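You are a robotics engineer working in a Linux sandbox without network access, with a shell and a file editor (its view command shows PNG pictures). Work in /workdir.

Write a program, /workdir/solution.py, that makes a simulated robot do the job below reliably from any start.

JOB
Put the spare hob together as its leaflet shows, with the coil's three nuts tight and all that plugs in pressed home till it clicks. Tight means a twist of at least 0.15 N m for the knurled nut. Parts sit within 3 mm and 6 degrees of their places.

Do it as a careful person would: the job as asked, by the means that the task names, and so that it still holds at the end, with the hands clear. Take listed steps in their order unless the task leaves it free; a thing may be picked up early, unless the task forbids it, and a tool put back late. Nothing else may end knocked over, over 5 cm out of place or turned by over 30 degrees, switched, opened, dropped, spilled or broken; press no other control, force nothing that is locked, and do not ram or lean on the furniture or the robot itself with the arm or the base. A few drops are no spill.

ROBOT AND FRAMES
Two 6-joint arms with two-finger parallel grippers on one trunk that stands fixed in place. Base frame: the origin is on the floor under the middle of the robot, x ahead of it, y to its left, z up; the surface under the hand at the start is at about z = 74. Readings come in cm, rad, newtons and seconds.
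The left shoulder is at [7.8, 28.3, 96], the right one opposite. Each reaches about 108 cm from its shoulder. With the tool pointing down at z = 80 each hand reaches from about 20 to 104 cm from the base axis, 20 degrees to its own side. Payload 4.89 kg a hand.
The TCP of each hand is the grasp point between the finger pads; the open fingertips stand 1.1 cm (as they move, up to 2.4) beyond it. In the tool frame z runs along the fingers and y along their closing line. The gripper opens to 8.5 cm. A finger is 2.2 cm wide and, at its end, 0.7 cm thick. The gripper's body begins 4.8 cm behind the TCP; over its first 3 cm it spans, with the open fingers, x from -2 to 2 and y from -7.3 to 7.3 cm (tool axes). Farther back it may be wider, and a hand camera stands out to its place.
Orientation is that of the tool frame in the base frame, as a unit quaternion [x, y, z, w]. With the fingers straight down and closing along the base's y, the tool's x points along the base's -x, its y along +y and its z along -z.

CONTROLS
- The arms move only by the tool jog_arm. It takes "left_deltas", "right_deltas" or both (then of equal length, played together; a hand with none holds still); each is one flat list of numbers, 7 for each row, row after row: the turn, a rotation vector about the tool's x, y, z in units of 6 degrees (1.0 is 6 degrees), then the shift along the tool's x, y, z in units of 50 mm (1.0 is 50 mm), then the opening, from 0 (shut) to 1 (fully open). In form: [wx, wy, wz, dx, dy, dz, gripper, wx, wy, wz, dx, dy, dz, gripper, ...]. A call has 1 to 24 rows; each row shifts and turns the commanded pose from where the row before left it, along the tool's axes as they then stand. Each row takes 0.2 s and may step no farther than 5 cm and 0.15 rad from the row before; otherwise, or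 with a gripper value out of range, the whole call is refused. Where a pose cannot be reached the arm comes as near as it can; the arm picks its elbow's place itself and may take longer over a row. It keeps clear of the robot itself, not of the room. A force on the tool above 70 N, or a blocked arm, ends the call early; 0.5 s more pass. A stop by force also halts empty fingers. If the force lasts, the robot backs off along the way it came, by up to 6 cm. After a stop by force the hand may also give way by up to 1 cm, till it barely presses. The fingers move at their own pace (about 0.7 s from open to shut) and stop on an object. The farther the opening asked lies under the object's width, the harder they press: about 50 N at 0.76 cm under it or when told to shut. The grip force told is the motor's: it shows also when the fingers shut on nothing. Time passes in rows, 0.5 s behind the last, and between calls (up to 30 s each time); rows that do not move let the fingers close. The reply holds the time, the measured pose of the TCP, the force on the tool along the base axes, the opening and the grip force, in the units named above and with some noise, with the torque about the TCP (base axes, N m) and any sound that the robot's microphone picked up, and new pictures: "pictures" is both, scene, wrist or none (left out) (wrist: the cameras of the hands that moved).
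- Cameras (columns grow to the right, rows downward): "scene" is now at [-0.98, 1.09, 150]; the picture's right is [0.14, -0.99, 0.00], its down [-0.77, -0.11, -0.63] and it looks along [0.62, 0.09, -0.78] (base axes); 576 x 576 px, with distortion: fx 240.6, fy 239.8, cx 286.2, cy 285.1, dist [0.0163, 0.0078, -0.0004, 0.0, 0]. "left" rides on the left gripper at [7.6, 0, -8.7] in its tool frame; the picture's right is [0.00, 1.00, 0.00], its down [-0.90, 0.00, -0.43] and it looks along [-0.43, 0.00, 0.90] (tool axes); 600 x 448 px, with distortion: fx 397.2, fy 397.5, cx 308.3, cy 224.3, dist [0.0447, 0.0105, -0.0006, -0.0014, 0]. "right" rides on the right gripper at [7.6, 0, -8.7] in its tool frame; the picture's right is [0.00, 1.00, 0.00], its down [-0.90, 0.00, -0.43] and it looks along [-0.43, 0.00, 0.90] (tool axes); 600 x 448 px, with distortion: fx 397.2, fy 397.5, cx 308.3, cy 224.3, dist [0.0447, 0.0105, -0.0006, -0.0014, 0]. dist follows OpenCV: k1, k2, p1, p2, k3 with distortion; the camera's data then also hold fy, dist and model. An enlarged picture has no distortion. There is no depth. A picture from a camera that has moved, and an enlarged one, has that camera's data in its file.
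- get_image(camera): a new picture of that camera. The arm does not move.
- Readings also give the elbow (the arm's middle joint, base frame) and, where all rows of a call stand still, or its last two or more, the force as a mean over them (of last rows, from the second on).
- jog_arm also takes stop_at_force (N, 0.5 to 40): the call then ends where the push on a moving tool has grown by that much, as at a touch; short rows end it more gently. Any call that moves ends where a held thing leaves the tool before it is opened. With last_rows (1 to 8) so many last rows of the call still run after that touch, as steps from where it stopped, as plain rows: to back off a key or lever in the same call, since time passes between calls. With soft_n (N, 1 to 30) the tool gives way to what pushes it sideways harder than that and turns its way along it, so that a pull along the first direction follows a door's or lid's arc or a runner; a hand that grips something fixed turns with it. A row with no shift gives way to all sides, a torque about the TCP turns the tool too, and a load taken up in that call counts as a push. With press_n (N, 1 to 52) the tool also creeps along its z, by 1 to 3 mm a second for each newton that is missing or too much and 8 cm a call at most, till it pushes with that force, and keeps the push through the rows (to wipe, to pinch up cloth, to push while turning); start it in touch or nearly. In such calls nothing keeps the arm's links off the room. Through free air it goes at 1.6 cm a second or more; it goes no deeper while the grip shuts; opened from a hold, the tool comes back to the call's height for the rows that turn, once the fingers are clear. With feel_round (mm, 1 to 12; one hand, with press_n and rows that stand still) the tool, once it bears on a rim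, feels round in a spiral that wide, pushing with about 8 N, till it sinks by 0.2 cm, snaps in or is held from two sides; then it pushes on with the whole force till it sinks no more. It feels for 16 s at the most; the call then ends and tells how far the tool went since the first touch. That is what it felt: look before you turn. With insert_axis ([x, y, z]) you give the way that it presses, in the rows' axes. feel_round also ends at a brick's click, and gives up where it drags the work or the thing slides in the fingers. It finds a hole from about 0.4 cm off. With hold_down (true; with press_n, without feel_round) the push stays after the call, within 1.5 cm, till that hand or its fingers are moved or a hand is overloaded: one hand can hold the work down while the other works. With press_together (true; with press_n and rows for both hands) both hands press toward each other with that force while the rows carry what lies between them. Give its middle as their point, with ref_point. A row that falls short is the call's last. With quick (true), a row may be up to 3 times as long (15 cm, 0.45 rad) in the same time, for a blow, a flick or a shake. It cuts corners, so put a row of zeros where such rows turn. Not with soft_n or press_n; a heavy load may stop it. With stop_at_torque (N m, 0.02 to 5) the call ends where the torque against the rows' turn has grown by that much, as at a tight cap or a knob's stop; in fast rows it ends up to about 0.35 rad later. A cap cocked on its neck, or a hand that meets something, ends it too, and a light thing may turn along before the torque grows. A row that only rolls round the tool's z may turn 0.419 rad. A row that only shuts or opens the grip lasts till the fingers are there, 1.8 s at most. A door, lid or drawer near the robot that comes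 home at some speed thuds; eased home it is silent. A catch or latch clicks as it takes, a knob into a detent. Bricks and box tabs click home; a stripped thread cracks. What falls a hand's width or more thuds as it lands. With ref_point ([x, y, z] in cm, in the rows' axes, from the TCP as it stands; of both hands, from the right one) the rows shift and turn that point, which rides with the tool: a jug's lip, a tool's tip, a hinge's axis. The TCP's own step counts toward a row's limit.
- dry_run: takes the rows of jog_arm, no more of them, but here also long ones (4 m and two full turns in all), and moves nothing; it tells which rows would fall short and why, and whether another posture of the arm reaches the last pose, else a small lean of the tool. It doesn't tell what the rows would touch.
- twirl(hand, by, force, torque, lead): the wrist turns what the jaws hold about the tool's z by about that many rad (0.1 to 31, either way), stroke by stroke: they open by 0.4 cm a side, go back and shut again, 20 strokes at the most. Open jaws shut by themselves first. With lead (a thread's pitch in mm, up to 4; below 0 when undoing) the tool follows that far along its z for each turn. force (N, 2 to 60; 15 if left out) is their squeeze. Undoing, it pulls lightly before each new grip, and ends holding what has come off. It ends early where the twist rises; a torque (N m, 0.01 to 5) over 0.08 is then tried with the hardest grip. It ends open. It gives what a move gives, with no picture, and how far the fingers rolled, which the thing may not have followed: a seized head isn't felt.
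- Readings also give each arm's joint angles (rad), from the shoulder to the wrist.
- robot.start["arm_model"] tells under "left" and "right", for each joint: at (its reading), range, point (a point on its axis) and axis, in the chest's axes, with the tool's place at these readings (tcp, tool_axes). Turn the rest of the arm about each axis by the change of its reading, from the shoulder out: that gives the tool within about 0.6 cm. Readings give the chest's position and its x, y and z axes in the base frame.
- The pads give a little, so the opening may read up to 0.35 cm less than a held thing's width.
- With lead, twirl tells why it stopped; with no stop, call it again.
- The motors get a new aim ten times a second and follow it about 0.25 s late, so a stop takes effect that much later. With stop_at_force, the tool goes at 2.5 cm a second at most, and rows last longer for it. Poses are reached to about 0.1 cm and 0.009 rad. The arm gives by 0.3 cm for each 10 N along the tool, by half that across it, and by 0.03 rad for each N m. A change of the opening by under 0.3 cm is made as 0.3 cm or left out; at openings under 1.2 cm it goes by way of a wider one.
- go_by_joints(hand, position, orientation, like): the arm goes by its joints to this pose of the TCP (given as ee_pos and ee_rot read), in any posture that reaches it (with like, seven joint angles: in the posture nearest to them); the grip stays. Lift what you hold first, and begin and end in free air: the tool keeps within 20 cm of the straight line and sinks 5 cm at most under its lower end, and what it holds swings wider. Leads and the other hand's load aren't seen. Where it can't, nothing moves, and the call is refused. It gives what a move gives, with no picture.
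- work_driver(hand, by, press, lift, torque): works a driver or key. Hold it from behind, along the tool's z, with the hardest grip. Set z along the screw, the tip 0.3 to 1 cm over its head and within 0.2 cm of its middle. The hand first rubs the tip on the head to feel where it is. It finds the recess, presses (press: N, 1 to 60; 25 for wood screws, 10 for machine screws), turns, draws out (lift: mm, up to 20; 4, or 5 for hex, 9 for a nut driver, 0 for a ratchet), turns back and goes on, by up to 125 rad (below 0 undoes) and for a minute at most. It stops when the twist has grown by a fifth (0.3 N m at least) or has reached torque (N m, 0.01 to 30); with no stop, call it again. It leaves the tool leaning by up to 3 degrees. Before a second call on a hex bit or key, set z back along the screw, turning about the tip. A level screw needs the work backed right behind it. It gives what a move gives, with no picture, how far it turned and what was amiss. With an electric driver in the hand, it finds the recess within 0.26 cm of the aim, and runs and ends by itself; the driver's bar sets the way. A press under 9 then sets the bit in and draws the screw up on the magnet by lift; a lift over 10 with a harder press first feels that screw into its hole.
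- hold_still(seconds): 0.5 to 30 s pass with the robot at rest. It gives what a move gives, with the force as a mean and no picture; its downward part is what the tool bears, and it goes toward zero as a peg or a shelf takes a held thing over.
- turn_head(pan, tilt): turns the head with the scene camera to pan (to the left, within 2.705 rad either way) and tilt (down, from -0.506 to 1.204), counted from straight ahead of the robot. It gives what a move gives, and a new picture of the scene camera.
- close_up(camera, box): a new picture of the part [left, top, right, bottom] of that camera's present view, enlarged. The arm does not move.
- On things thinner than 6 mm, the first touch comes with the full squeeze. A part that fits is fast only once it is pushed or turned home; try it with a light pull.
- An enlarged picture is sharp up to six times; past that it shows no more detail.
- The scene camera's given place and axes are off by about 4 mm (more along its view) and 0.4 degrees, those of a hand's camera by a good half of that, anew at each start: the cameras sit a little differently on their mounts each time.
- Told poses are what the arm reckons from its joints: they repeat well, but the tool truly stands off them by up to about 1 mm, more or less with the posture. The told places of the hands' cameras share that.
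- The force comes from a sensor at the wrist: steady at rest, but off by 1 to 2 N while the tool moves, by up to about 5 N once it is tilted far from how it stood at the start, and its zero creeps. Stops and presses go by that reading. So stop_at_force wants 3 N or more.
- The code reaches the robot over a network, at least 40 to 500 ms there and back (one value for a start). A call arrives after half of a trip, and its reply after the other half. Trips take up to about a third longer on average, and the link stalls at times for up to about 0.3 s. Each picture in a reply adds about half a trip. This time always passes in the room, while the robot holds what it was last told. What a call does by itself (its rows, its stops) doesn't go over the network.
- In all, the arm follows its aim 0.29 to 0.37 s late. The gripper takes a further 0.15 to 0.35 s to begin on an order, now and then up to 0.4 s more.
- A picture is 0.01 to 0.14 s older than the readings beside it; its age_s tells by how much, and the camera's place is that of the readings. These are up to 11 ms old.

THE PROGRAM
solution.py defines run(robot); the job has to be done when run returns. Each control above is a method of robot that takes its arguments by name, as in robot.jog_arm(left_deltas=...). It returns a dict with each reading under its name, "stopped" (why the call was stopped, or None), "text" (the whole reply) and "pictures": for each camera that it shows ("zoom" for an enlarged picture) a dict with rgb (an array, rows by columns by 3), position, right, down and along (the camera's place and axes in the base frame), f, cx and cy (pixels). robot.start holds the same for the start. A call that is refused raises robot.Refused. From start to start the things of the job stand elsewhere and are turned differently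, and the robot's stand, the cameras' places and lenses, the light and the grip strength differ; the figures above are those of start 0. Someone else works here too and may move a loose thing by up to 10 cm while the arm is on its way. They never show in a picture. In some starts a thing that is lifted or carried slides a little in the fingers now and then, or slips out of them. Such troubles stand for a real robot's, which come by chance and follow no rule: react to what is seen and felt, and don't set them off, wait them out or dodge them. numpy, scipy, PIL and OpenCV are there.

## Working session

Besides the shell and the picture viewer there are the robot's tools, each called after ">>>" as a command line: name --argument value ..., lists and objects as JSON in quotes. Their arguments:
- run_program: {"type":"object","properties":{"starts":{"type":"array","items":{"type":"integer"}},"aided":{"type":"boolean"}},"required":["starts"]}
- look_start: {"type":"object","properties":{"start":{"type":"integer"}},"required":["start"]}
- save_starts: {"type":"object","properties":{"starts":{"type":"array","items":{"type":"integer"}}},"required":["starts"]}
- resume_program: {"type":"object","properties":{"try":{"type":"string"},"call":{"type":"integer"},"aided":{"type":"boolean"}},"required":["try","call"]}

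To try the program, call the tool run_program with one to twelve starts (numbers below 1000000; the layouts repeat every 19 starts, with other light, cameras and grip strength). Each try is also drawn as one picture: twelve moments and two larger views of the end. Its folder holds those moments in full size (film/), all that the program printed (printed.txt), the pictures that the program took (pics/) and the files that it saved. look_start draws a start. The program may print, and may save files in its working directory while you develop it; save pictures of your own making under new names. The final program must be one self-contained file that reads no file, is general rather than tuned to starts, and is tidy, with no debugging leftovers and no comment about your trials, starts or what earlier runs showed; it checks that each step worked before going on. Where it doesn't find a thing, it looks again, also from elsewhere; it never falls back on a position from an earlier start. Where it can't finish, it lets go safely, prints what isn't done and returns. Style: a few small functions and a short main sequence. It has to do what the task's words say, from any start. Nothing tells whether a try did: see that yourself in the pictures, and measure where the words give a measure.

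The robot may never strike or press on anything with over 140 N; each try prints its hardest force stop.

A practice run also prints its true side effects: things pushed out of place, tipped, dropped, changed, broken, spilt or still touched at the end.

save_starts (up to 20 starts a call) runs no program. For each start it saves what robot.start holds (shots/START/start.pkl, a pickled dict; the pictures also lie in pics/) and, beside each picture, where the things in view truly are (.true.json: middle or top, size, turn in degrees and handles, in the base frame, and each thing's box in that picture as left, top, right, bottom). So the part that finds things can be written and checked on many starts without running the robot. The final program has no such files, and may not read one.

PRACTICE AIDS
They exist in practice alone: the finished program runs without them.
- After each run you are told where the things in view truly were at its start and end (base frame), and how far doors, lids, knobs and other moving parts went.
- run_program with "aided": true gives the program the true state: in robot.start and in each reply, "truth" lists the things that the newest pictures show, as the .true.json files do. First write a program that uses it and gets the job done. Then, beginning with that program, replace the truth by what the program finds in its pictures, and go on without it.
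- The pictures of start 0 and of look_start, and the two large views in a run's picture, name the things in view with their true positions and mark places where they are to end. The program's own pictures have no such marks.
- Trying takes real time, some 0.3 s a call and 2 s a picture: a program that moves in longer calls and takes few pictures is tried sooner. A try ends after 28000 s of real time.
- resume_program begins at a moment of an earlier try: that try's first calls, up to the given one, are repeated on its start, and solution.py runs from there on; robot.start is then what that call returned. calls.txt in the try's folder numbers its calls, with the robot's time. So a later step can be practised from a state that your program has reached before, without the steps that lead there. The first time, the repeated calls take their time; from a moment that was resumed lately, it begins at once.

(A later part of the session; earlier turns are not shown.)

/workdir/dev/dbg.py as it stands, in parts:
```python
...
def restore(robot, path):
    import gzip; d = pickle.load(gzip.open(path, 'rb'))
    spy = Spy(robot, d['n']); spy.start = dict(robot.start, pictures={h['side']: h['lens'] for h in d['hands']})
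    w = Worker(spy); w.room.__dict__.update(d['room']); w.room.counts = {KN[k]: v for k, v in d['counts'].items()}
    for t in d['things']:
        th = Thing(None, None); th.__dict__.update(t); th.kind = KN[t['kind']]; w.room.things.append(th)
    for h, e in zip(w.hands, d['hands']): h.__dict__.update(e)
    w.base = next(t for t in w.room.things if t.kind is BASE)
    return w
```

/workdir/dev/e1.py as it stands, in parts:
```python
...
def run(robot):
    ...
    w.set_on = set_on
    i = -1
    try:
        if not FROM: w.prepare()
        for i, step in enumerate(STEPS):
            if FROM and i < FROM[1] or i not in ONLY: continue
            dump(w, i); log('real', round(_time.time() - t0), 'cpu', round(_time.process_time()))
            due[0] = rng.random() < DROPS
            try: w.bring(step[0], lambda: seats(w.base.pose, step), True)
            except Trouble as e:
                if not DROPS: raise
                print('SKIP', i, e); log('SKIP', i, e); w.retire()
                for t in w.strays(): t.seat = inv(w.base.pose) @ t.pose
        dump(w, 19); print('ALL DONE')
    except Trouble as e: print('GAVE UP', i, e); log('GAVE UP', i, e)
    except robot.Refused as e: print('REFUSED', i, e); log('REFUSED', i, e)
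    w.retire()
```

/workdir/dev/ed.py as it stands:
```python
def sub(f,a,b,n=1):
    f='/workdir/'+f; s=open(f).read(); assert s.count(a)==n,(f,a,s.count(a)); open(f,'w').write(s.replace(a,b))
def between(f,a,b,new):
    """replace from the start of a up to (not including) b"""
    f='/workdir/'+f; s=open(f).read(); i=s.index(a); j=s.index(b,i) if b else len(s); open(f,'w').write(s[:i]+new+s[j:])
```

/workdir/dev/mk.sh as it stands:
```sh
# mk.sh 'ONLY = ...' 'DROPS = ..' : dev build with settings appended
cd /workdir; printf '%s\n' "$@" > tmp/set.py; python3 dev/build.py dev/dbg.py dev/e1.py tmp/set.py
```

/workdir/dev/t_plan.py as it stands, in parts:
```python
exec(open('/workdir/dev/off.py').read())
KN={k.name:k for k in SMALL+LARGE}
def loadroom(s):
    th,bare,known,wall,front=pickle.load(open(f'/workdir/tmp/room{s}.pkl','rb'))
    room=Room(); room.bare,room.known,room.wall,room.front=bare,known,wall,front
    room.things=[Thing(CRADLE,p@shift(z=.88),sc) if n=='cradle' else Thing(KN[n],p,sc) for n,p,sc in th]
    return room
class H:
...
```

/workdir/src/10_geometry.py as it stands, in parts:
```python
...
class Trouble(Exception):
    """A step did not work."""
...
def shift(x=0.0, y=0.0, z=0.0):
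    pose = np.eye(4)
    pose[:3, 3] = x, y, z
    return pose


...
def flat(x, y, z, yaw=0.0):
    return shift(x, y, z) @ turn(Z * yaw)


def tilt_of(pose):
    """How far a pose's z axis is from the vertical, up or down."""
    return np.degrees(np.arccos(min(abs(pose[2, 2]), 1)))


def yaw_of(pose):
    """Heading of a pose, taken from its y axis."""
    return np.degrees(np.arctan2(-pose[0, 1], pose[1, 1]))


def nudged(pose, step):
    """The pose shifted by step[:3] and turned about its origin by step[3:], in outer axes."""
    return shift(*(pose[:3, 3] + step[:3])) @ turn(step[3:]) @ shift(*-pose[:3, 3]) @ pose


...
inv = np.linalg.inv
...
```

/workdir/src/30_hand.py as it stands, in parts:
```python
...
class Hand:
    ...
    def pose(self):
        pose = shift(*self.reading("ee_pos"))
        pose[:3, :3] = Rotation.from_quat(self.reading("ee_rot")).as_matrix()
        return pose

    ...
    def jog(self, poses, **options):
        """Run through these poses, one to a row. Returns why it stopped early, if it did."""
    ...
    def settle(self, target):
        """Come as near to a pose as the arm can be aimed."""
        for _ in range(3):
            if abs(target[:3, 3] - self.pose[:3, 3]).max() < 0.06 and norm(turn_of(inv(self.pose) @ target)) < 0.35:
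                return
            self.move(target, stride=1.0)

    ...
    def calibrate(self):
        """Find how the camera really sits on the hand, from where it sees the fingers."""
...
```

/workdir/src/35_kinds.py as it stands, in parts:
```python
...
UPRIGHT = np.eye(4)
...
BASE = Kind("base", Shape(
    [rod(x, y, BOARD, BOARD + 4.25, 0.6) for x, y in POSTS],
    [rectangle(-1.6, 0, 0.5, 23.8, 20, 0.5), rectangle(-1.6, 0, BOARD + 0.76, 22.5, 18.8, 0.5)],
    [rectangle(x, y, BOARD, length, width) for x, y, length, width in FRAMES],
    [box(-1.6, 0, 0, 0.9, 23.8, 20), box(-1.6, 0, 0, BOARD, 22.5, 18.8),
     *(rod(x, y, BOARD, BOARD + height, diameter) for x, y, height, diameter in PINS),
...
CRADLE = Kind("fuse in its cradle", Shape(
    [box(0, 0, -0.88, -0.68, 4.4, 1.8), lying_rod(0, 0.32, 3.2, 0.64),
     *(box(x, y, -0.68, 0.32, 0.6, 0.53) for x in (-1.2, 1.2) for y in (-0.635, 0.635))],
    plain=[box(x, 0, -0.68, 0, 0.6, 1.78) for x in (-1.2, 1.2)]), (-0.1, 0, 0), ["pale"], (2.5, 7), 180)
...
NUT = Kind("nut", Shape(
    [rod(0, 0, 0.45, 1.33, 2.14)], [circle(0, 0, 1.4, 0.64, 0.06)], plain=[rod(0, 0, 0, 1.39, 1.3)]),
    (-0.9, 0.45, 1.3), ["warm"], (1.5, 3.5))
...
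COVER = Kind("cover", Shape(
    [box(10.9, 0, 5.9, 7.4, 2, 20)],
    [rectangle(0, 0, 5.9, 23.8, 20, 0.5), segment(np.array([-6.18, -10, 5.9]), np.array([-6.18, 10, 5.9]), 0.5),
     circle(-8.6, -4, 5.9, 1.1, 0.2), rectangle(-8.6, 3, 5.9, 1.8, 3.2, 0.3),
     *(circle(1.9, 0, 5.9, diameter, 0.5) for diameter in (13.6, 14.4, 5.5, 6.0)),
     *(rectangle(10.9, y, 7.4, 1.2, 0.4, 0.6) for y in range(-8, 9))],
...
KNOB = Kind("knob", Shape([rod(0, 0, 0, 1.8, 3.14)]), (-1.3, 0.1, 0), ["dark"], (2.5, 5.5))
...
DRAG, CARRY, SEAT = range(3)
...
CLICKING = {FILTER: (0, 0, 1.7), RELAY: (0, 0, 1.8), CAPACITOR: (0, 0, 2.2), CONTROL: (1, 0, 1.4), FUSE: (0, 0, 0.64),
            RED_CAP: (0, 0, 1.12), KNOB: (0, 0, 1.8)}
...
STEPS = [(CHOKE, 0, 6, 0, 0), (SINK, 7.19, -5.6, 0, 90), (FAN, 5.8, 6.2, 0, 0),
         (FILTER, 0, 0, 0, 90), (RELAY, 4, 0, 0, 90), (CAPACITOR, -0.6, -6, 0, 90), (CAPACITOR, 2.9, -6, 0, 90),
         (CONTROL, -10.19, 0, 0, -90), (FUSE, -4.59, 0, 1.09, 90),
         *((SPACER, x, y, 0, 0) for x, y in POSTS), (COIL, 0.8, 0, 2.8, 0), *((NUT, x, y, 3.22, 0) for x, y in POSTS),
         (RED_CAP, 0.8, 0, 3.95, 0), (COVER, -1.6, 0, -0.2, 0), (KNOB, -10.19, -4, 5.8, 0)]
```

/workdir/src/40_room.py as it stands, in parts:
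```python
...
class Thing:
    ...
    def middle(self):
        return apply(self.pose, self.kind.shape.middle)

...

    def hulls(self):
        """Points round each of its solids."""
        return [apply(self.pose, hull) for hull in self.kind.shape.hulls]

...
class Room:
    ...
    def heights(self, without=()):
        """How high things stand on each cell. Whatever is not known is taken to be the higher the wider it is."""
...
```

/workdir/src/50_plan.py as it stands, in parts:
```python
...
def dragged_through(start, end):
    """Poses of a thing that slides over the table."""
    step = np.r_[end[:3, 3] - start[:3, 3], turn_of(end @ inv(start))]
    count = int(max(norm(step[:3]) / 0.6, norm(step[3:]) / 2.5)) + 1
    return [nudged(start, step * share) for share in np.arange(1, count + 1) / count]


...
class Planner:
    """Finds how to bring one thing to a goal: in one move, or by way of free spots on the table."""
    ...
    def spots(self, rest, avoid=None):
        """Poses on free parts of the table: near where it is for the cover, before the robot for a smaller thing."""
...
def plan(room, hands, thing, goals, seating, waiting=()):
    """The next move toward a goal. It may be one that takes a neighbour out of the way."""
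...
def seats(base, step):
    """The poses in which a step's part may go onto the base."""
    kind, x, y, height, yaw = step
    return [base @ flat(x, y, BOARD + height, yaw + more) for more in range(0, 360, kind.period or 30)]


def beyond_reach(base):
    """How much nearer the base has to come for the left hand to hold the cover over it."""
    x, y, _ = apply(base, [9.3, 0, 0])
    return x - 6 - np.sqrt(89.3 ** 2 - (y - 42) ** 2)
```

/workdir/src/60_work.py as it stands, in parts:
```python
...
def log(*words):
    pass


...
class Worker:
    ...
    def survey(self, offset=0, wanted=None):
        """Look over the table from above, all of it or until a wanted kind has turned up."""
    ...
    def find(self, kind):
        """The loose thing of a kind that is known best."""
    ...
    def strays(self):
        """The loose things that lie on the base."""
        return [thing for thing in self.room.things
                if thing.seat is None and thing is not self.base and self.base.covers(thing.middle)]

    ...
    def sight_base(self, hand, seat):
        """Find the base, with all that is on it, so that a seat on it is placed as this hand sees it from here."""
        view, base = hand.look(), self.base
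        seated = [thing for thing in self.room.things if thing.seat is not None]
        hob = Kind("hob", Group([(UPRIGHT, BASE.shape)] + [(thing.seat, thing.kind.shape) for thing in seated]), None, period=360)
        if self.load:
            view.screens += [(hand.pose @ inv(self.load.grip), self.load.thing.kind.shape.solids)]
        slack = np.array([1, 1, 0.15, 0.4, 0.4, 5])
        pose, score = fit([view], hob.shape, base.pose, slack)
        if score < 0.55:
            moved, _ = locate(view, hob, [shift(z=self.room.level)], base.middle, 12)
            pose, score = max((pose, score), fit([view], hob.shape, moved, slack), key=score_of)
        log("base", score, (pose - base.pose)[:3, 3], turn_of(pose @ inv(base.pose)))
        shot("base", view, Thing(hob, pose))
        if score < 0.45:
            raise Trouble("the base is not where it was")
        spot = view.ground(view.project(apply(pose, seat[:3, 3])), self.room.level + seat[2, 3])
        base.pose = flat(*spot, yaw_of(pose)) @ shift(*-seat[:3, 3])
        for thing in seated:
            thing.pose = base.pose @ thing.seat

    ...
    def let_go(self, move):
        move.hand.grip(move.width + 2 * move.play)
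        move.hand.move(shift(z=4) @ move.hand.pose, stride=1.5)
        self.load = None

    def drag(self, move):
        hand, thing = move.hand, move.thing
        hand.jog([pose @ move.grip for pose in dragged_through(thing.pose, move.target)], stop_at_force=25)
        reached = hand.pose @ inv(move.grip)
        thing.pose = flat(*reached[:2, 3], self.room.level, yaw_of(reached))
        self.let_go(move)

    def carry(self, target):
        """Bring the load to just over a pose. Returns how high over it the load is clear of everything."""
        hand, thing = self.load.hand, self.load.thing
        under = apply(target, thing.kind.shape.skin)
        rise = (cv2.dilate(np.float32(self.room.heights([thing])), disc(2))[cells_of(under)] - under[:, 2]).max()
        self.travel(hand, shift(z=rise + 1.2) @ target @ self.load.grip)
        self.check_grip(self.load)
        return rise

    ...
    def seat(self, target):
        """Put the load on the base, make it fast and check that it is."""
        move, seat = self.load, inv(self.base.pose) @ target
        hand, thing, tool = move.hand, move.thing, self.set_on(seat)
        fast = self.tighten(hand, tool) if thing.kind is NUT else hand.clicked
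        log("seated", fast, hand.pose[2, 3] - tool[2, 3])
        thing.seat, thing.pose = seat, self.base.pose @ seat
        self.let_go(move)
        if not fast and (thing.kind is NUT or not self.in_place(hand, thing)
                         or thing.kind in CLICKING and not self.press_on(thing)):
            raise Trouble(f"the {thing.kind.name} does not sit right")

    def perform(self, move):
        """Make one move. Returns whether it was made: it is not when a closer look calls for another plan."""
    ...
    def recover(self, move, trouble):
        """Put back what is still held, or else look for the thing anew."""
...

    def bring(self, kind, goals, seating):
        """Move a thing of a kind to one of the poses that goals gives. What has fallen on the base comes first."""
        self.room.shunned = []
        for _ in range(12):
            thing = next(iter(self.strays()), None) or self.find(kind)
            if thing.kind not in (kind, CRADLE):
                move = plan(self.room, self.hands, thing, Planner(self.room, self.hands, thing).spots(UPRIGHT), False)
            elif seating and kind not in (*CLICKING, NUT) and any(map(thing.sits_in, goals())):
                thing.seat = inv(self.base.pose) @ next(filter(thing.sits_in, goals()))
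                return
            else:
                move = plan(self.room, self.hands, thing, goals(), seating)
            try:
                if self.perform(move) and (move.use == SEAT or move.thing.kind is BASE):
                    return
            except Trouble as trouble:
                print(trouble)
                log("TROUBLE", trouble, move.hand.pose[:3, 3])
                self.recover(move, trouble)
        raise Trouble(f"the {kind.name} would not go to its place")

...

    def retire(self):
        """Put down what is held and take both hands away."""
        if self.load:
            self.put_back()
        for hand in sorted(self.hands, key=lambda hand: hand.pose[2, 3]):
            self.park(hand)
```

```bash
cd /workdir && cat src/10_geometry.py src/20_vision.py
```

```text
import collections
import contextlib
import copy
import functools
import itertools
import re

import cv2
import numpy as np
from scipy.optimize import least_squares
from scipy.spatial import cKDTree
from scipy.spatial.transform import Rotation

# Lengths are in cm and angles in degrees. A pose is a 4 x 4 matrix.
X, Y, Z = np.eye(3)
CUBE = np.array([[i, j, k] for i in (-1, 1) for j in (-1, 1) for k in (-1, 1)])


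class Trouble(Exception):
    """A step did not work."""


class Slip(Trouble):
    """A held thing has left the fingers."""


# ---------------------------------------------------------------- poses

def shift(x=0.0, y=0.0, z=0.0):
    pose = np.eye(4)
    pose[:3, 3] = x, y, z
    return pose


def turn(vector):
    pose = np.eye(4)
    pose[:3, :3] = Rotation.from_rotvec(np.radians(vector)).as_matrix()
    return pose


def turn_of(pose):
    return np.degrees(Rotation.from_matrix(pose[:3, :3]).as_rotvec())


def flat(x, y, z, yaw=0.0):
    return shift(x, y, z) @ turn(Z * yaw)


def tilt_of(pose):
    """How far a pose's z axis is from the vertical, up or down."""
    return np.degrees(np.arccos(min(abs(pose[2, 2]), 1)))


def yaw_of(pose):
    """Heading of a pose, taken from its y axis."""
    return np.degrees(np.arctan2(-pose[0, 1], pose[1, 1]))


def nudged(pose, step):
    """The pose shifted by step[:3] and turned about its origin by step[3:], in outer axes."""
    return shift(*(pose[:3, 3] + step[:3])) @ turn(step[3:]) @ shift(*-pose[:3, 3]) @ pose


def alike(one, other):
    return norm(one[:3, 3] - other[:3, 3]) < 0.6 and abs(one[:3, :3] - other[:3, :3]).max() < 0.1


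def apply(pose, points):
    return np.asarray(points, float) @ pose[:3, :3].T + pose[:3, 3]


def wrapped(angle, period=360.0):
    return (angle + period / 2) % period - period / 2


inv = np.linalg.inv
norm = np.linalg.norm


# ---------------------------------------------------------------- shapes

def box(x, y, bottom, top, length, width):
    """A solid: the axis it is round about (none), its middle and its half sizes."""
    return None, np.array([x, y, (bottom + top) / 2]), np.array([length, width, top - bottom]) / 2


def rod(x, y, bottom, top, diameter):
    return 2, np.array([x, y, (bottom + top) / 2]), np.array([diameter, diameter, top - bottom]) / 2


def lying_rod(x, z, length, diameter):
    return 0, np.array([x, 0, z]), np.array([length, diameter, diameter]) / 2


def ends_of(solid, pitch):
    """Points and tangents round both end faces of a solid."""
    axis, middle, half = solid
    roll = 0 if axis is None else axis + 1
    a, b, c = np.roll(half, -roll)
    rims = np.vstack([rectangle(0, 0, z, 2 * a, 2 * b, pitch) if axis is None else circle(0, 0, z, 2 * a, pitch)
                      for z in (-c, c)])
    return np.c_[np.roll(rims[:, :3], roll, 1) + middle, np.roll(rims[:, 3:], roll, 1)]


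def segment(a, b, pitch):
    """Points and tangents along a straight edge, without its ends."""
    count = max(2, round(norm(b - a) / pitch))
    points = a + (b - a) * ((np.arange(count) + 0.5) / count)[:, None]
    return np.c_[points, np.tile((b - a) / norm(b - a), (count, 1))]


def circle(x, y, z, diameter, pitch=0.1):
    angle = np.linspace(0, 2 * np.pi, max(12, round(np.pi * diameter / pitch)), endpoint=False)
    c, s = np.cos(angle), np.sin(angle)
    return np.c_[x + c * diameter / 2, y + s * diameter / 2, z + 0 * c, -s, c, 0 * c]


def rectangle(x, y, z, length, width, pitch=0.2):
    corners = np.array([[1, 1, 0], [-1, 1, 0], [-1, -1, 0], [1, -1, 0]]) * [length / 2, width / 2, 0] + [x, y, z]
    return np.vstack([segment(corners[i - 1], corners[i], pitch) for i in range(4)])


def skin(solids, pitch):
    """Points all over the surfaces of some solids."""
    points = []
    for axis, middle, half in solids:
        grid = np.stack(np.meshgrid(*(np.linspace(-1, 1, int(2 * size / pitch) + 2) for size in half)), -1)
        grid = grid[abs(grid).max(3) == 1]
        if axis is not None:
            across = grid * (1 - np.eye(3)[axis])
            grid += across * (abs(across).max(1) / (norm(across, axis=1) + 1e-9) - 1)[:, None]
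        points.append(middle + grid * half)
    return np.vstack(points)


def blocked(points, eye, solids):
    """Which points have a solid between them and the eye."""
    way = eye - points + 1e-9
    hit = np.zeros(len(points), bool)
    for axis, middle, half in solids:
        start, half = points - middle, half - 0.015
        one, other = (-half - start) / way, (half - start) / way
        near, far = np.minimum(one, other).max(1), np.maximum(one, other).min(1)
        if axis is not None:
            cross = 1 - np.eye(3)[axis]
            a, b, c = way ** 2 @ cross, (way * start) @ cross, start ** 2 @ cross - half[axis - 1] ** 2
            root = np.sqrt(np.maximum(b * b - a * c, 0))
            near, far = np.maximum(near, (-b - root) / a), np.minimum(far, (-b + root) / a)
        hit |= (near < far) & (far > 0)
    return hit


class Shape:
    """Boxes and rods, with further edges (marks) and thin bright lines drawn on them.

    The plain solids hide what is behind them, but their own edges are not looked for.
    """

    def __init__(self, solids=(), marks=(), lines=(), plain=(), pitch=0.12):
        self.solids, self.pitch = list(solids) + list(plain), pitch
        self.rods = [solid for solid in solids if solid[0] is not None]
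        self.lines = np.vstack([np.zeros((0, 6)), *lines])
        uprights = [segment(middle + half * [i, j, -1], middle + half * [i, j, 1], pitch)
                    for axis, middle, half in solids if axis is None for i in (-1, 1) for j in (-1, 1)]
        self.edges = np.vstack([*marks, *(ends_of(solid, pitch) for solid in solids), *uprights])
        self.hulls = [apply(shift(*middle), half * CUBE) if axis is None else ends_of((axis, middle, half), 1.0)[:, :3]
                      for axis, middle, half in self.solids]
        self.middle = (self.edges[:, :3].min(0) + self.edges[:, :3].max(0)) / 2
        self.radius = norm(self.edges[:, :3] - self.middle, axis=1).max()

    def skin(self):
        return skin(self.solids, 0.6 + self.radius / 40)

    def outline(self, eye):
        """Points, tangents and is-a-line flags of the edges that an eye (in the shape's axes) sees."""
        edges = [self.lines, self.edges]
        for axis, middle, half in self.rods:
            along, radius = np.eye(3)[axis], half[axis - 1]
            away = (eye - middle) * (1 - along)
            share = radius / max(norm(away), 1e-6)
            for side in (-1, 1) if share < 0.8 else ():
                rim = middle + share * (share * away + side * np.sqrt(1 - share ** 2) * np.cross(along, away))
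                edges.append(segment(rim - half * along, rim + half * along, self.pitch))
        edges = np.vstack(edges)
        seen = ~blocked(edges[:, :3], eye, self.solids)
        return edges[seen, :3], edges[seen, 3:], (np.arange(len(edges)) < len(self.lines))[seen]


class Group:
    """Shapes in fixed poses that hide one another. It serves as one shape, of the size of the first."""

    def __init__(self, members):
        self.members = members
        self.middle, self.radius = members[0][1].middle, members[0][1].radius

    def outline(self, eye):
        parts = [(pose, *shape.outline(apply(inv(pose), eye))) for pose, shape in self.members]
        edges = np.vstack([np.c_[apply(pose, points), tangents @ pose[:3, :3].T, is_line]
                           for pose, points, tangents, is_line in parts])
        for pose, shape in self.members:
            edges = edges[~blocked(apply(inv(pose), edges[:, :3]), apply(inv(pose), eye), shape.solids)]
        return edges[:, :3], edges[:, 3:6], edges[:, 6] > 0


# ---------------------------------------------------------------- fitting shapes to pictures

class View:
    """An undistorted picture, its camera's pose and the solids that stand in its way."""

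    def __init__(self, picture, mount=np.eye(4), screens=()):
        axes = np.array([picture["right"], picture["down"], picture["along"]]).T
        self.told = shift(*picture["position"])
        self.told[:3, :3] = Rotation.from_matrix(axes).as_matrix()
        self.pose = self.told @ mount
        self.f, self.centre = picture["f"], np.array([picture["cx"], picture["cy"]])
        self.rgb = picture["rgb"].astype(np.float32)
        self.size = np.array(self.rgb.shape[1::-1])
        self.screens = list(screens)
        self.blurs = {}

    @property
    def eye(self):
        return self.pose[:3, 3]

    def within(self, frame):
        """The same view in the axes of another frame."""
        other = copy.copy(self)
        other.pose = inv(frame) @ self.pose
        other.screens = [(inv(frame) @ pose, solids) for pose, solids in self.screens]
        return other

    def project(self, points):
        local = apply(inv(self.pose), points)
        return self.centre + self.f * local[..., :2] / np.maximum(local[..., 2:], 1e-3)

    def ground(self, pixels, z):
        """Where the rays through these pixels meet the level z."""
        flat_rays = (np.asarray(pixels, float) - self.centre) / self.f
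        rays = np.concatenate([flat_rays, np.ones_like(flat_rays[..., :1])], -1) @ self.pose[:3, :3].T
        return self.eye + rays * (z - self.eye[2]) / rays[..., 2:]

    def scale(self, point):
        """Pixels per cm at a point."""
        return self.f / max(apply(inv(self.pose), point)[2], 1.0)

    def shows(self, points, margin=3):
        pixels = self.project(points)
        seen = ((pixels > margin) & (pixels < self.size - 1 - margin)).all(1)
        for pose, solids in self.screens:
            seen &= ~blocked(apply(inv(pose), points), apply(inv(pose), self.eye), solids)
        return seen

    def tones(self, blur):
        """The picture on a scale that weighs dark and light edges alike."""
        blur = round(2 ** (round(2 * np.log2(blur)) / 2), 2)
        if blur not in self.blurs:
            self.blurs[blur] = cv2.GaussianBlur(np.log(self.rgb + 0.25 * np.median(self.rgb) + 5), (0, 0), blur)
        return self.blurs[blur]

    def outline(self, shape, pose):
        """The visible edge points of a shape, with their pixels, normals there and line flags."""
        points, tangents, is_line = shape.outline(apply(inv(pose), self.eye))
        seen = self.shows(apply(pose, points))
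        points, tangents, is_line = points[seen], tangents[seen], is_line[seen]
        pixels = self.project(apply(pose, points))
        along = self.project(apply(pose, points + 0.01 * tangents)) - pixels
        return points, pixels, along[:, ::-1] * [-1, 1] / (norm(along, axis=1)[:, None] + 1e-9), is_line


def sample(image, pixels):
    pixels = pixels.astype(np.float32)
    return cv2.remap(image, pixels[..., 0], pixels[..., 1], cv2.INTER_LINEAR, borderMode=cv2.BORDER_REPLICATE)


def match(view, shape, pose, reach):
    """For each visible edge point: the nearby edge in the picture, its normal and its strength (0 to 1)."""
    points, pixels, normals, is_line = view.outline(shape, pose)
    if len(points) == 0:
        return points, pixels, normals, np.zeros(0)
    scale = view.scale(apply(pose, points.mean(0)))
    step = max(reach * scale / 8, 0.5)
    offsets = np.arange(-10, 11) * step
    blur = max(0.7 * step, 0.8, 0.012 * scale)
    spots = pixels[:, None] + normals[:, None] * offsets[:, None]
    along = (normals[:, ::-1] * [-1, 1])[:, None] * 1.5 * blur
    tones = sum(sample(view.tones(blur), spots + side * along) for side in (-1, 0, 1)) / 3
    response = norm(tones[:, 2:] - tones[:, :-2], axis=2) * blur / step
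    if is_line.any():
        wide = max(blur, 0.035 * scale)
        across = normals[is_line, None] * 2 * wide
        mid, left, right = (sample(view.tones(wide), spots[is_line, 1:-1] + side * across).sum(2) for side in (0, -1, 1))
        response[is_line] = np.maximum(2 * mid - left - right - 0.5 * abs(left - right), 0) / 3
    peaks = (response[:, 1:-1] >= response[:, :-2]) & (response[:, 1:-1] > response[:, 2:])
    worth = peaks * np.sqrt(response[:, 1:-1]) * np.exp(-0.5 * (np.arange(-8, 9) / 6) ** 2)
    best, rows = worth.argmax(1) + 1, np.arange(len(points))
    before, top, after = (response[rows, best + k] for k in (-1, 0, 1))
    fine = np.clip(0.5 * (before - after) / np.minimum(before - 2 * top + after, -1e-9), -0.5, 0.5)
    strength = np.clip((top - 0.02) / 0.1, 0, 1) * (worth.max(1) > 0)
    return points, pixels + normals * ((best - 9 + fine) * step)[:, None], normals, strength


def misfit(view, pose, found):
    """How far (cm) each matched edge lies from where the pose puts it."""
    points, pixels, normals, _ = found
    placed = apply(pose, points)
    return ((view.project(placed) - pixels) * normals).sum(1) / view.scale(placed.mean(0))


def score_of(found):
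    return found[1]


ON_TABLE = np.array([3, 3, 0, 0, 0, 30.0])


def fit(views, shape, pose, slack=ON_TABLE, reaches=(0.4, 0.3, 0.2, 0.12, 0.07, 0.05)):
    """Refine a pose on the edges in some views. Slack says how far each of its six values may be off.

    Returns the pose and the share of the shape's edges that was found in place.
    """
    free, moved = np.flatnonzero(slack), np.zeros(6)
    for reach in reaches:
        matches = [(view, match(view, shape, nudged(pose, moved), reach)) for view in views]
        matches = [(view, found) for view, found in matches if len(found[0]) > 8]
        if not matches:
            return pose, 0.0
        strength = np.concatenate([found[3] for _, found in matches])

        def errors(step):
            return np.concatenate([misfit(view, nudged(pose, step), found) for view, found in matches])

        for _ in range(3):
            error = errors(moved)
            slopes = np.array([errors(moved + 0.01 * np.eye(6)[k]) - error for k in free]).T / 0.01
            weighted = slopes.T * strength / (1 + (3 * error / reach) ** 2) ** 2 / 0.06 ** 2
            prior = 1 / slack[free] ** 2
            moved[free] -= np.linalg.solve(weighted @ slopes + np.diag(prior), weighted @ error + prior * moved[free])
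    near = max(0.04, 1.0 / min(view.scale(pose[:3, 3]) for view, _ in matches))
    return nudged(pose, moved), float(np.mean(strength * np.exp(-0.5 * (errors(moved) / near) ** 2)))


def edge_maps(view, grids, step):
    """For eight directions, how clearly a picture shows an edge at each point of some level grids."""
    tones = view.tones(max(0.8, 0.7 * step * view.scale(grids.mean((0, 1, 2)))))
    slopes = np.stack(np.gradient([sample(tones, view.project(grid)) for grid in grids], axis=(1, 2)), -1)
    across = np.array([norm(slopes @ np.float32([np.cos(a), np.sin(a)]), axis=3) for a in np.arange(8) * np.pi / 8])
    return np.clip((across - np.roll(across, 4, 0)) / 0.08, 0, 1) ** 0.7


def search(views, shape, poses, radius, step=0.12, lifts=(0,)):
    """Slide each pose by up to radius in x and y, and by the lifts, to where its edges lie best on the pictures'.

    Returns these poses with their scores, the best first.
    """
    centre, span = apply(poses[0], shape.middle), int(radius / step)
    margin, wide = int(1.3 * shape.radius / step) + 8, 2 * span + 1
    axis = np.arange(-span - margin, span + margin + 1) * step
    grids = np.stack(np.broadcast_arrays(axis[:, None], axis, np.reshape(lifts, (-1, 1, 1))), -1) + centre
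    maps, found = [edge_maps(view, grids, step) for view in views], []
    for pose in poses:
        votes, count = np.zeros((len(lifts), wide, wide), np.float32), 0
        for view, evidence in zip(views, maps):
            _, pixels, normals, _ = view.outline(shape, pose)
            pixels, normals = (part[::len(part) * len(views) // 200 + 1] for part in (pixels, normals))
            spots = view.ground(pixels, centre[2])
            along = view.ground(pixels + normals[:, ::-1] * [1, -1], centre[2]) - spots
            facing = np.round(np.arctan2(along[:, 0], -along[:, 1]) * 8 / np.pi).astype(int) % 8
            for k, (i, j) in zip(facing, np.clip(np.round((spots - centre)[:, :2] / step).astype(int) + margin, 0, 2 * margin)):
                votes += evidence[k, :, i:i + wide, j:j + wide]
            count += len(spots)
        level, i, j = np.unravel_index(votes.argmax(), votes.shape)
        found.append((shift((i - span) * step, (j - span) * step, lifts[level]) @ pose, votes.max() / count if count > 8 else 0))
    return sorted(found, key=score_of, reverse=True)
```

```bash
cd /workdir && cat > tmp/e.py <<'EOF'
import sys; sys.path.insert(0,'/workdir/dev')
from ed import *
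W='src/60_work.py'
between(W,"    def drag(self, move):","    def carry(self",'''    def drag(self, move):
        """Slide a thing over the table, with the side that is gripped just clear of it."""
        hand, thing, up = move.hand, move.thing, shift(z=0.3 * (move.play > 0))
        hand.move(up @ hand.pose)
        hand.jog([up @ pose @ move.grip for pose in dragged_through(thing.pose, move.target)], stop_at_force=25)
        hand.move(inv(up) @ hand.pose)
        reached = hand.pose @ inv(move.grip)
        thing.pose = flat(*reached[:2, 3], self.room.level, yaw_of(reached))
        self.let_go(move)

''')
between(W,"    def bring(self, kind","    def retire(self",'''    def attempt(self, move):
        """Make a move, or else recover from what went wrong in it. Returns whether it was made."""
        try:
            return self.perform(move)
        except Trouble as trouble:
            print(f"Trying again: {trouble}.")
            log("TROUBLE", trouble, move.hand.pose[:3, 3])
            self.recover(move, trouble)
            return False

    def prepare(self):
        """Find the things, and pull the base within reach."""
        for hand in self.hands:
            log("calibrated", hand.calibrate())
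        self.survey()
        log("room", [(t.kind.name, *t.middle[:2].round().tolist(), round(float(t.score), 2)) for t in self.room.things])
        for _ in range(8):
            self.base = self.find(BASE)
            excess = beyond_reach(self.base.pose)
            if excess < 0.3:
                return self.base.settle(UPRIGHT)
            self.attempt(plan(self.room, self.hands, self.base, [shift(-excess - 0.3) @ self.base.pose], False))
        raise Trouble("the base would not come within reach")

    def install(self, step):
        """Do one step of the leaflet. What has fallen on the base is taken off it first."""
        kind, self.room.shunned = step[0], []
        for _ in range(14):
            thing, goals = next(iter(self.strays()), None) or self.find(kind), seats(self.base.pose, step)
            if thing.kind is not kind and thing.kind is not CRADLE:
                move = plan(self.room, self.hands, thing, Planner(self.room, self.hands, thing).spots(UPRIGHT), False)
            elif kind not in (*CLICKING, NUT) and any(map(thing.sits_in, goals)):
                return thing.settle(inv(self.base.pose) @ next(filter(thing.sits_in, goals)))
            else:
                move = plan(self.room, self.hands, thing, goals, True)
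            if self.attempt(move) and move.use == SEAT:
                return
        raise Trouble(f"the {kind.name} would not go to its place")

''')
sub(W,'''        thing.seat, thing.pose = seat, self.base.pose @ seat
''','''        thing.pose = self.base.pose @ seat
        thing.settle(seat)
''')
sub(W,'''        seated = [thing for thing in self.room.things if thing.seat is not None]
''','''        seated = [thing for thing in self.room.things if thing.seat is not None and thing is not base]
''')
sub('src/40_room.py','''    def hulls(self):
''','''    def settle(self, seat):
        """Count it as part of the hob from now on, with this pose in the base's axes."""
        self.seat, self.score = seat, 1.0

    def hulls(self):
''')
sub('src/35_kinds.py',"(KNOB, -10.19, -4, 5.8, 0)","(KNOB, -10.19, -4, 5.35, 0)")
sub('dev/e1.py',"w.bring(step[0], lambda: seats(w.base.pose, step), True)","w.install(step)")
sub('dev/dbg.py',"    w.base = next(t for t in w.room.things if t.kind is BASE)\n","    w.base = next(t for t in w.room.things if t.kind is BASE); w.base.settle(UPRIGHT)\n")
EOF
python3 tmp/e.py && bash dev/mk.sh 'ONLY = range(19)' && cat dev/t_plan.py | head -60; nproc; free -g | head -2
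```

```text
1708 lines
exec(open('/workdir/dev/off.py').read())
KN={k.name:k for k in SMALL+LARGE}
def loadroom(s):
    th,bare,known,wall,front=pickle.load(open(f'/workdir/tmp/room{s}.pkl','rb'))
    room=Room(); room.bare,room.known,room.wall,room.front=bare,known,wall,front
    room.things=[Thing(CRADLE,p@shift(z=.88),sc) if n=='cradle' else Thing(KN[n],p,sc) for n,p,sc in th]
    return room
class H:
    def __init__(s,side,sign): s.side,s.sign=side,sign
def why(room,hands,thing,poses):
    P=Planner(room,hands,thing); res=collections.Counter(); best=None
    for pose in poses:
      for grip,width,use in P.grips(pose,pose,0):
        tool=pose@grip; h=hands[0]; arm=posture(h.sign,shift(z=5)@tool)
        if not arm: res['reach']+=1; continue
        if abs(arm[1])>168: res['roll']+=1; continue
        b=(posture(h.sign,tool)[0][:,None]+7.5*BALL).reshape(-1,3); d=b[:,2]-P.heights[cells_of(b)]
        if d.min()<0: res['ball']+=1; continue
        loc=hand_points(width,*LEEWAYS[-1]); pts=apply(tool,loc); d=pts[:,2]-P.heights[cells_of(pts)]
        if d.min()>0: res['ok']+=1; continue
        res['hand']+=1
        if best is None or (d<0).sum()<best[0]: k=d.argmin(); best=((d<0).sum(),d.min().round(2),loc[k].round(1).tolist(),pts[k].round(1).tolist())
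    return dict(res),best
if __name__=='__main__':
  for s in map(int,sys.argv[1:]):
    room=loadroom(s); hands=[H('left',1),H('right',-1)]; t0=time.time(); out=[]
    base=next(t for t in room.things if t.kind is BASE)
    def bring(thing,goals,seating):
        for _ in range(7):
            t1=time.time()
            try: m=plan(room,hands,thing,goals,seating)
            except Trouble as e: out.append(f'\n  FAIL {thing.kind.name} {thing.middle.round(0)} pick {why(room,hands,thing,[thing.pose])} seat {why(room,hands,thing,goals)}\n'); break
            if m.use<SEAT or m.play<.5 or m.hand.sign<0:
                out.append(f"{m.hand.side[0].upper()}{'=' if m.use==SEAT else '>'}{m.thing.kind.name[:4]}{'' if m.play>.5 else '!'}{('D' if m.play else 'HOOK') if m.use==DRAG else ''}"+('' if m.use==SEAT else f"({m.target[0,3]:.0f},{m.target[1,3]:.0f}{','+str(round(yaw_of(m.target))) if m.thing.kind is COVER else ''})")+(f"{tilt_of(m.thing.pose@m.grip):.0f}/{tilt_of(m.target@m.grip):.0f}" if tilt_of(m.thing.pose@m.grip)>1 else '')+(f'[{time.time()-t1:.0f}s]' if time.time()-t1>3 else ''))
            m.thing.pose=m.target
            if m.thing is thing and any(m.target is g for g in goals): return
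        thing.pose=goals[0]
    g=beyond_reach(base.pose)
    if g>0: bring(base,[shift(-g-.3)@base.pose],False)
    for step in STEPS:
        thing=max((t for t in room.things if t.kind is step[0] and t.seat is None),key=lambda t:t.score)
        if step[0] is CRADLE: left=Thing(CRADLE,thing.pose); left.seat=1
        bring(thing,seats(base.pose,step),True); thing.seat=1
        if step[0] is CRADLE: thing.kind=FUSE; room.things.append(left)
    print(s,f'{time.time()-t0:.0f}s',' '.join(out),flush=True)
2
               total        used        free      shared  buff/cache   available
Mem:               3           0           3           0           0           3
```

```bash
cd /workdir && sed -i 's/if step\[0\] is CRADLE: left/if thing.kind is CRADLE: left/; s/if step\[0\] is CRADLE: thing.kind=FUSE/if thing.kind is CRADLE: thing.kind=FUSE/; s/if t.kind is step\[0\] and t.seat is None/if t.kind is (CRADLE if step[0] is FUSE else step[0]) and t.seat is None/' dev/t_plan.py && ls tmp/room*.pkl | wc -l && (python3 dev/t_plan.py 0 1 2 3 4 5 6 7 8 9 > tmp/p1.txt 2>&1 & python3 dev/t_plan.py 18 17 16 15 14 13 12 11 10 > tmp/p2.txt 2>&1; wait; cat tmp/p1.txt tmp/p2.txt | cut -c1-700)
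```

```text
12
Traceback (most recent call last):
  File "/workdir/dev/t_plan.py", line 26, in <module>
    room=loadroom(s); hands=[H('left',1),H('right',-1)]; t0=time.time(); out=[]
  File "/workdir/dev/t_plan.py", line 4, in loadroom
    th,bare,known,wall,front=pickle.load(open(f'/workdir/tmp/room{s}.pkl','rb'))
                                         ~~~~^^^^^^^^^^^^^^^^^^^^^^^^^^^^^^^^^^
FileNotFoundError: [Errno 2] No such file or directory: '/workdir/tmp/room0.pkl'
18 10s L>baseD(81,13) L>chok(56,8)15/15 L=chok! L>fan(56,8)15/15 L>filt(55,8)15/15 L>filt!(56,8)45/45 L>rela!(56,8)30/30 L>capa!(56,8)45/45 R>capa!(56,8)30/60 L>cont(56,8)50/50 L=fuse!30/30 R=spac L>coil(59,-6)35/35 L>cove!HOOK(94,37,84)40/40 
  FAIL cover [94. 37. 81.] pick ({'ball': 16, 'reach': 12, 'ok': 4}, None) seat ({'ok': 24, 'reach': 8}, None)
 R=knob
17 1s L>fan!(46,8)45/45 L>filt!(48,10)45/45 L>capa!(48,10)45/45 L>capa!(48,10)45/45 L>cont(46,8)50/50 L=fuse!30/30
16 1s L=chok! R>fan(58,-6) L=fan! R>filt!(58,-6)45/45 L>capa!(44,20)45/45 R>capa!(58,-8)45/45 L>cont(42,10)50/50 L=fuse!30/30 R=spac R=spac R=nut R=knob
15 2s L>baseD(83,18) L=chok! L>filt!(54,16)45/45 R>capa!(54,16)45/45 L>capa!(56,8)45/45 L>cont(54,6) L>cont(56,8)50/50 L>coveD(86,48,-15)9/9 L>cove(90,46,-105)10/10 L=fuse!30/30 R>spac(56,8)15/15 L>coil(55,8)25/25 R>nut(54,8)15/15 R=nut R>red (54,8)15/15
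14 1s R>chok(46,12) L=chok! L>filt!(46,12)45/45 R>capa!(46,12)45/45 R>capa!(48,-8)45/45 L>cont(46,20)50/50 L>cove(82,42,165) L=fuse!30/30 R>nut(50,8)15/15 R=knob
13 1s L=chok! R>fan(50,10) L>filt(49,10) L>filt!(50,10)45/45 L>rela(50,10)15/15 L>capa!(50,10)45/45 L>capa!(50,10)45/45 L>cont(50,7) L>cont(50,10)50/50 L=fuse!30/30 L>coil(51,8)15/15 L>nut(50,8)15/15 L>cove!HOOK(81,40,70)40/40 L>cove!HOOK(80,38,70)40/40 L>coveD(80,40,30)18/18 R=knob
12 1s L>filt!(42,-10)45/45 L>capa!(54,-8)45/45 L>capa!(54,-8)45/45 L>cont(39,26) L>cont(42,26)50/50 L>cove(74,40,-120)10/10 L=fuse!30/30 R=nut
11 1s R>fan(46,0) L>filt!(46,4)45/45 R>capa!(46,4)45/45 L>capa!(46,4)30/60 L>cont(44,-0) L>cont(46,2)50/50 L=fuse!30/30 R=spac R=coil L>nut(50,6)15/15
10 1s L>chok(50,10)15/15 R>fan(50,10) R>filt!(50,10)45/45 L>capa!(50,10)45/45 L>capa!(50,10)45/45 L>cont!(52,16)50/50 L>cove(86,38,165) L=fuse!30/30 R>spac(50,10)15/15 L>coil(51,16)15/15 R>nut(50,8)15/15 L>red (50,8)15/15
```

```bash
cd /workdir && cat > tmp/h18.py <<'EOF'
exec(open('/workdir/dev/t_plan.py').read().split("if __name__")[0])
room=loadroom(18)
for t in room.things: print(t.kind.name,t.middle.round(1),round(yaw_of(t.pose)))
print(room.wall,room.front)
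h=room.heights(); im=cv2.applyColorMap(np.uint8(np.clip((h-74)*25,0,255)),cv2.COLORMAP_JET)[::-1,::-1]
cv2.imwrite('tmp/h18.png',im)
EOF
python3 tmp/h18.py; ls runs | tail -12; ls looks 2>/dev/null | head -30; ls shots | head -30
```

```text
spacer [ 63.3 -25.2  75.4] 3
choke [ 74.4 -25.2  74.8] -6
red cap [ 71.2 -10.4  74.6] 1
nut [ 58.3 -19.2  74.9] -2
capacitor [ 81.8 -28.2  74.8] -14
spacer [ 61.6 -10.2  75.4] 0
filter [ 75.7 -19.7  74.6] 90
fan [ 81.5 -16.   74.7] 81
spacer [ 93.4 -27.9  75.4] 1
base [86.9 13.3 76.9] 0
coil [ 94.5 -13.1  75. ] -12
knob [ 88.9 -32.8  74.9] -1
heat sink [71.3 -4.2 75.2] 50
relay [66.3 19.6 74.9] 164
nut [65.4  6.3 74.9] -3
nut [64.3 13.1 74.9] 3
capacitor [59.7 -4.3 74.8] 104
cover [94.4 39.3 80.6] 84
control board [67.6 41.  75.2] -94
fuse in its cradle [75.8 47.9 74.8] 90
59.10000000000001 44.400000000000006
017_start0
018_start20
018_start22
018_start23
018_start24
018_start25
018_start26
018_start27
018_start28
019_start19
019_start37
020_start37
0
1
10
11
12
13
14
15
16
17
18
2
3
4
5
6
7
8
9
```

View /workdir/tmp/h18.png

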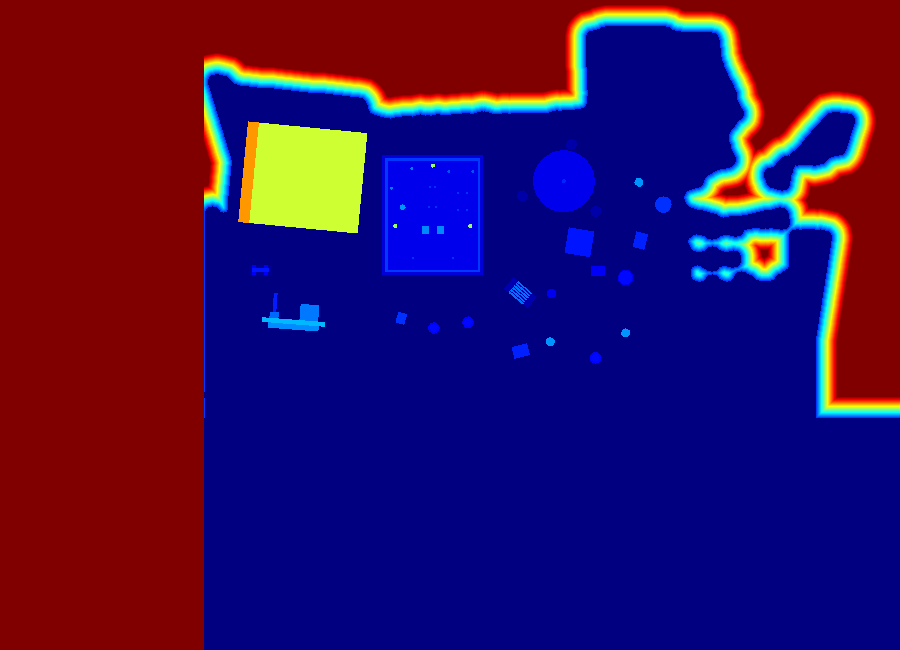

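```bash
cd /workdir && cat > tmp/c18.py <<'EOF'
exec(open('/workdir/dev/t_plan.py').read().split("if __name__")[0])
hands=[H('left',1),H('right',-1)]
for extra in (0,1.5,3):
  for dx,dy,dyaw in [(0,0,0),(0.3,0.3,1),(-.3,-.3,-1)]:
    room=loadroom(18)
    base=next(t for t in room.things if t.kind is BASE); base.pose=shift(-beyond_reach(base.pose)-.3-extra)@base.pose
    room.things=[t for t in room.things if t.kind in (BASE,COVER,CRADLE,KNOB)]
    for st in STEPS[:17]: 
        t=Thing(st[0],seats(base.pose,st)[0]); t.seat=1; room.things.append(t)
    cov=next(t for t in room.things if t.kind is COVER); cov.pose=nudged(cov.pose,np.array([dx,dy,0,0,0,dyaw]))
    out=[]; t0=time.time()
    for _ in range(7):
        try: m=plan(room,hands,cov,seats(base.pose,STEPS[17]),True)
        except Trouble: out.append('FAIL'); break
        out.append(f"{'D>='[m.use]}{m.play}({m.target[0,3]:.0f},{m.target[1,3]:.0f},{yaw_of(m.target):.0f})t{tilt_of(cov.pose@m.grip):.0f}"); cov.pose=m.target
        if m.use==SEAT: break
    print(extra,base.pose[:2,3].round(1),dx,out,round(time.time()-t0),flush=True)
EOF
python3 tmp/c18.py
```

```text
0 [81.  13.3] 0 ['D0(94,37,84)t40', 'FAIL'] 8
0 [81.  13.3] 0.3 ['D0(95,37,85)t40', 'FAIL'] 7
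0 [81.  13.3] -0.3 ['D0(94,37,83)t30', 'FAIL'] 9
1.5 [79.5 13.3] 0 ['D0(94,37,84)t40', 'FAIL'] 13
1.5 [79.5 13.3] 0.3 ['D0(95,37,85)t40', 'FAIL'] 12
1.5 [79.5 13.3] -0.3 ['D0(94,37,83)t30', 'FAIL'] 15
3 [78.  13.3] 0 ['D0(94,37,84)t40', 'D0.6(92,40,-15)t18', 'D0.6(90,40,-30)t18', '=0.6(76,13,-0)t20'] 15
3 [78.  13.3] 0.3 ['D0(95,37,85)t40', 'D0.6(96,38,165)t18', '=0.6(76,13,-0)t10'] 0
3 [78.  13.3] -0.3 ['D0(94,37,83)t30', 'D0.6(94,40,-15)t18', 'D0.6(90,40,-30)t18', '=0.6(76,13,-0)t20'] 15
```

```bash
cd /workdir && sed -i 's/base.pose=shift(-beyond_reach(base.pose)-.3-extra)@base.pose/base.pose=shift(y=-extra)@base.pose; base.pose=shift(-beyond_reach(base.pose)-.3)@base.pose/; s/for extra in (0,1.5,3)/for extra in (1.5,3,4)/' tmp/c18.py && python3 tmp/c18.py
```

```text
1.5 [80.4 11.8] 0 ['D0(94,37,84)t40', 'D0.6(94,38,150)t18', '=0.6(79,12,-0)t10'] 0
1.5 [80.4 11.8] 0.3 ['D0(95,37,85)t40', 'D0.6(94,38,150)t18', '=0.6(79,12,-0)t10'] 0
1.5 [80.4 11.8] -0.3 ['D0(94,37,83)t30', 'D0.6(94,38,150)t18', '=0.6(79,12,-0)t10'] 0
3 [79.9 10.3] 0 ['D0(94,37,84)t40', 'D0.6(94,36,120)t18', '=0.6(78,10,-0)t30'] 0
3 [79.9 10.3] 0.3 ['D0(95,37,85)t40', 'D0.6(94,38,150)t18', '=0.6(78,10,-0)t10'] 0
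3 [79.9 10.3] -0.3 ['D0(94,37,83)t30', 'D0.6(94,36,120)t18', '=0.6(78,10,-0)t30'] 0
4 [79.5  9.3] 0 ['D0(94,37,84)t40', 'D0.6(94,36,120)t18', '=0.6(78,9,-0)t30'] 0
4 [79.5  9.3] 0.3 ['D0(95,37,85)t40', 'D0.6(94,36,120)t18', '=0.6(78,9,-0)t30'] 0
4 [79.5  9.3] -0.3 ['D0(94,37,83)t30', 'D0.6(94,36,120)t18', '=0.6(78,9,-0)t30'] 0
```

```bash
cd /workdir && cat > tmp/e.py <<'EOF'
import sys; sys.path.insert(0,'/workdir/dev')
from ed import *
open('/workdir/src/50_plan.py','a').write('''

def nearer(base):
    """Poses within reach for a base that stands too far off; the first also leaves more room on the side of the wall."""
    return [shift(-beyond_reach(pose) - 0.3) @ pose for pose in (shift(y=-2.5) @ base, base)]
''')
sub('src/60_work.py','''            excess = beyond_reach(self.base.pose)
            if excess < 0.3:
''','''            if beyond_reach(self.base.pose) < 0.3:
''')
sub('src/60_work.py',"[shift(-excess - 0.3) @ self.base.pose]","nearer(self.base.pose)")
sub('dev/t_plan.py',"[shift(-g-.3)@base.pose]","nearer(base.pose)")
EOF
python3 tmp/e.py; python3 dev/t_plan.py 18 15 | cut -c1-600; bash dev/mk.sh 'ONLY = range(19)' 'DROPS = 0.25'; df -h /workdir | tail -1; du -sh runs
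```

```text
18 9s L>baseD(81,13) L>chok(56,8)15/15 L=chok! L>fan(56,8)15/15 L>filt(55,8)15/15 L>filt!(56,8)45/45 L>rela!(56,8)30/30 L>capa!(56,8)45/45 R>capa!(56,8)30/60 L>cont(56,8)50/50 L=fuse!30/30 R=spac L>coil(59,-6)35/35 L>cove!HOOK(94,37,84)40/40 
  FAIL cover [94. 37. 81.] pick ({'ball': 16, 'reach': 12, 'ok': 4}, None) seat ({'ok': 24, 'reach': 8}, None)
 R=knob
15 3s L>baseD(83,18) L=chok! L>filt!(54,16)45/45 R>capa!(54,16)45/45 L>capa!(56,8)45/45 L>cont(54,6) L>cont(56,8)50/50 L>coveD(86,48,-15)9/9 L>cove(90,46,-105)10/10 L=fuse!30/30 R>spac(56,8)15/15 L>coil(55,8)25/25 R>nut(54,8)15/15 R=nut R>red (54,8)15/15
1713 lines
/dev/vda        252G  4.7G   77G   6% /
3.2G	runs
```

```bash
cd /workdir && cat > tmp/e.py <<'EOF'
import sys; sys.path.insert(0,'/workdir/dev')
from ed import *
between('src/50_plan.py','def nearer(base)',None,'''def nearer(base):
    """A pose within reach for a base that stands too far off. It leaves more room on the side of the wall, too."""
    aside = shift(y=-2) @ base
    return [shift(-beyond_reach(aside) - 0.3) @ aside]
''')
EOF
python3 tmp/e.py; python3 dev/t_plan.py 18 15 9 | cut -c1-600; ls tmp/room*; grep -h "^room" runs/018_start20/log.txt | cut -c1-900
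```

```text
18 2s L>rela(56,8) L>baseD(80,11) L>chok(56,16)15/15 L=chok! L>fan(56,16)15/15 L>filt(55,16)15/15 L>filt!(56,16)45/45 L>capa!(56,8)45/45 R>capa!(56,8)30/60 L>cont(56,8)50/50 L=fuse!30/30 R=spac L>coil(57,-2)35/35 L=nut! L>cove!HOOK(94,37,84)40/40 L>coveD(94,38,150)18/18 R=knob
15 3s L>baseD(82,16) L=chok! L>filt!(54,16)45/45 R>capa!(54,16)45/45 L>capa!(56,8)45/45 L>cont(54,6) L>cont(56,8)50/50 L>coveD(86,48,0)9/9 L>coveD(90,42,-105)9/9 L=fuse!30/30 R>spac(56,8)15/15 L>coil(55,8)25/25 R>nut(54,8)15/15 R=nut R>red (54,8)15/15
9 2s L>baseD(80,11) L=chok! R>fan(54,6)15/15 L>filt!(54,4)45/45 
  FAIL relay [100.   5.  75.] pick ({'reach': 34, 'hand': 2, 'roll': 3, 'ball': 1}, (np.int64(1), np.float64(-0.38), [9.2, 1.8, -7.8], [88.8, 11.4, 79.0])) seat ({'ok': 50, 'roll': 6, 'reach': 20, 'ball': 2, 'hand': 2}, (np.int64(22), np.float64(-1.57), [10.3, -1.8, -7.8], [82.5, 25.0, 72.4]))
 R>capa!(54,4)45/45 R>capa!(54,4)45/45 L>cont(54,4)40/60 L>coveD(88,38,60)18/18 L=fuse!30/30 R=spac L>coil(53,4)25/25 L>nut(54,4)15/15 R=nut L>coveD(88,38,-60)18/18
tmp/room10.pkl
tmp/room11.pkl
tmp/room12.pkl
tmp/room13.pkl
tmp/room14.pkl
tmp/room15.pkl
tmp/room16.pkl
tmp/room17.pkl
tmp/room18.pkl
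tmp/room7.pkl
tmp/room8.pkl
tmp/room9.pkl
room [('nut', 62.0, -27.0, 0.85), ('relay', 68.0, -22.0, 0.89), ('red cap', 86.0, -29.0, 0.91), ('filter', 81.0, -25.0, 0.85), ('nut', 75.0, -26.0, 0.83), ('nut', 66.0, -15.0, 0.84), ('fan', 87.0, -21.0, 0.91), ('capacitor', 69.0, -32.0, 0.79), ('spacer', 82.0, -9.0, 0.87), ('spacer', 77.0, -7.0, 0.8), ('capacitor', 86.0, -10.0, 0.91), ('heat sink', 77.0, -15.0, 0.86), ('base', 87.0, 13.0, 0.84), ('coil', 99.0, -9.0, 0.77), ('knob', 96.0, -30.0, 0.82), ('control board', 68.0, 4.0, 0.89), ('choke', 67.0, 15.0, 0.83), ('spacer', 61.0, -2.0, 0.97), ('fuse in its cradle', 75.0, 48.0, 0.79)]
```

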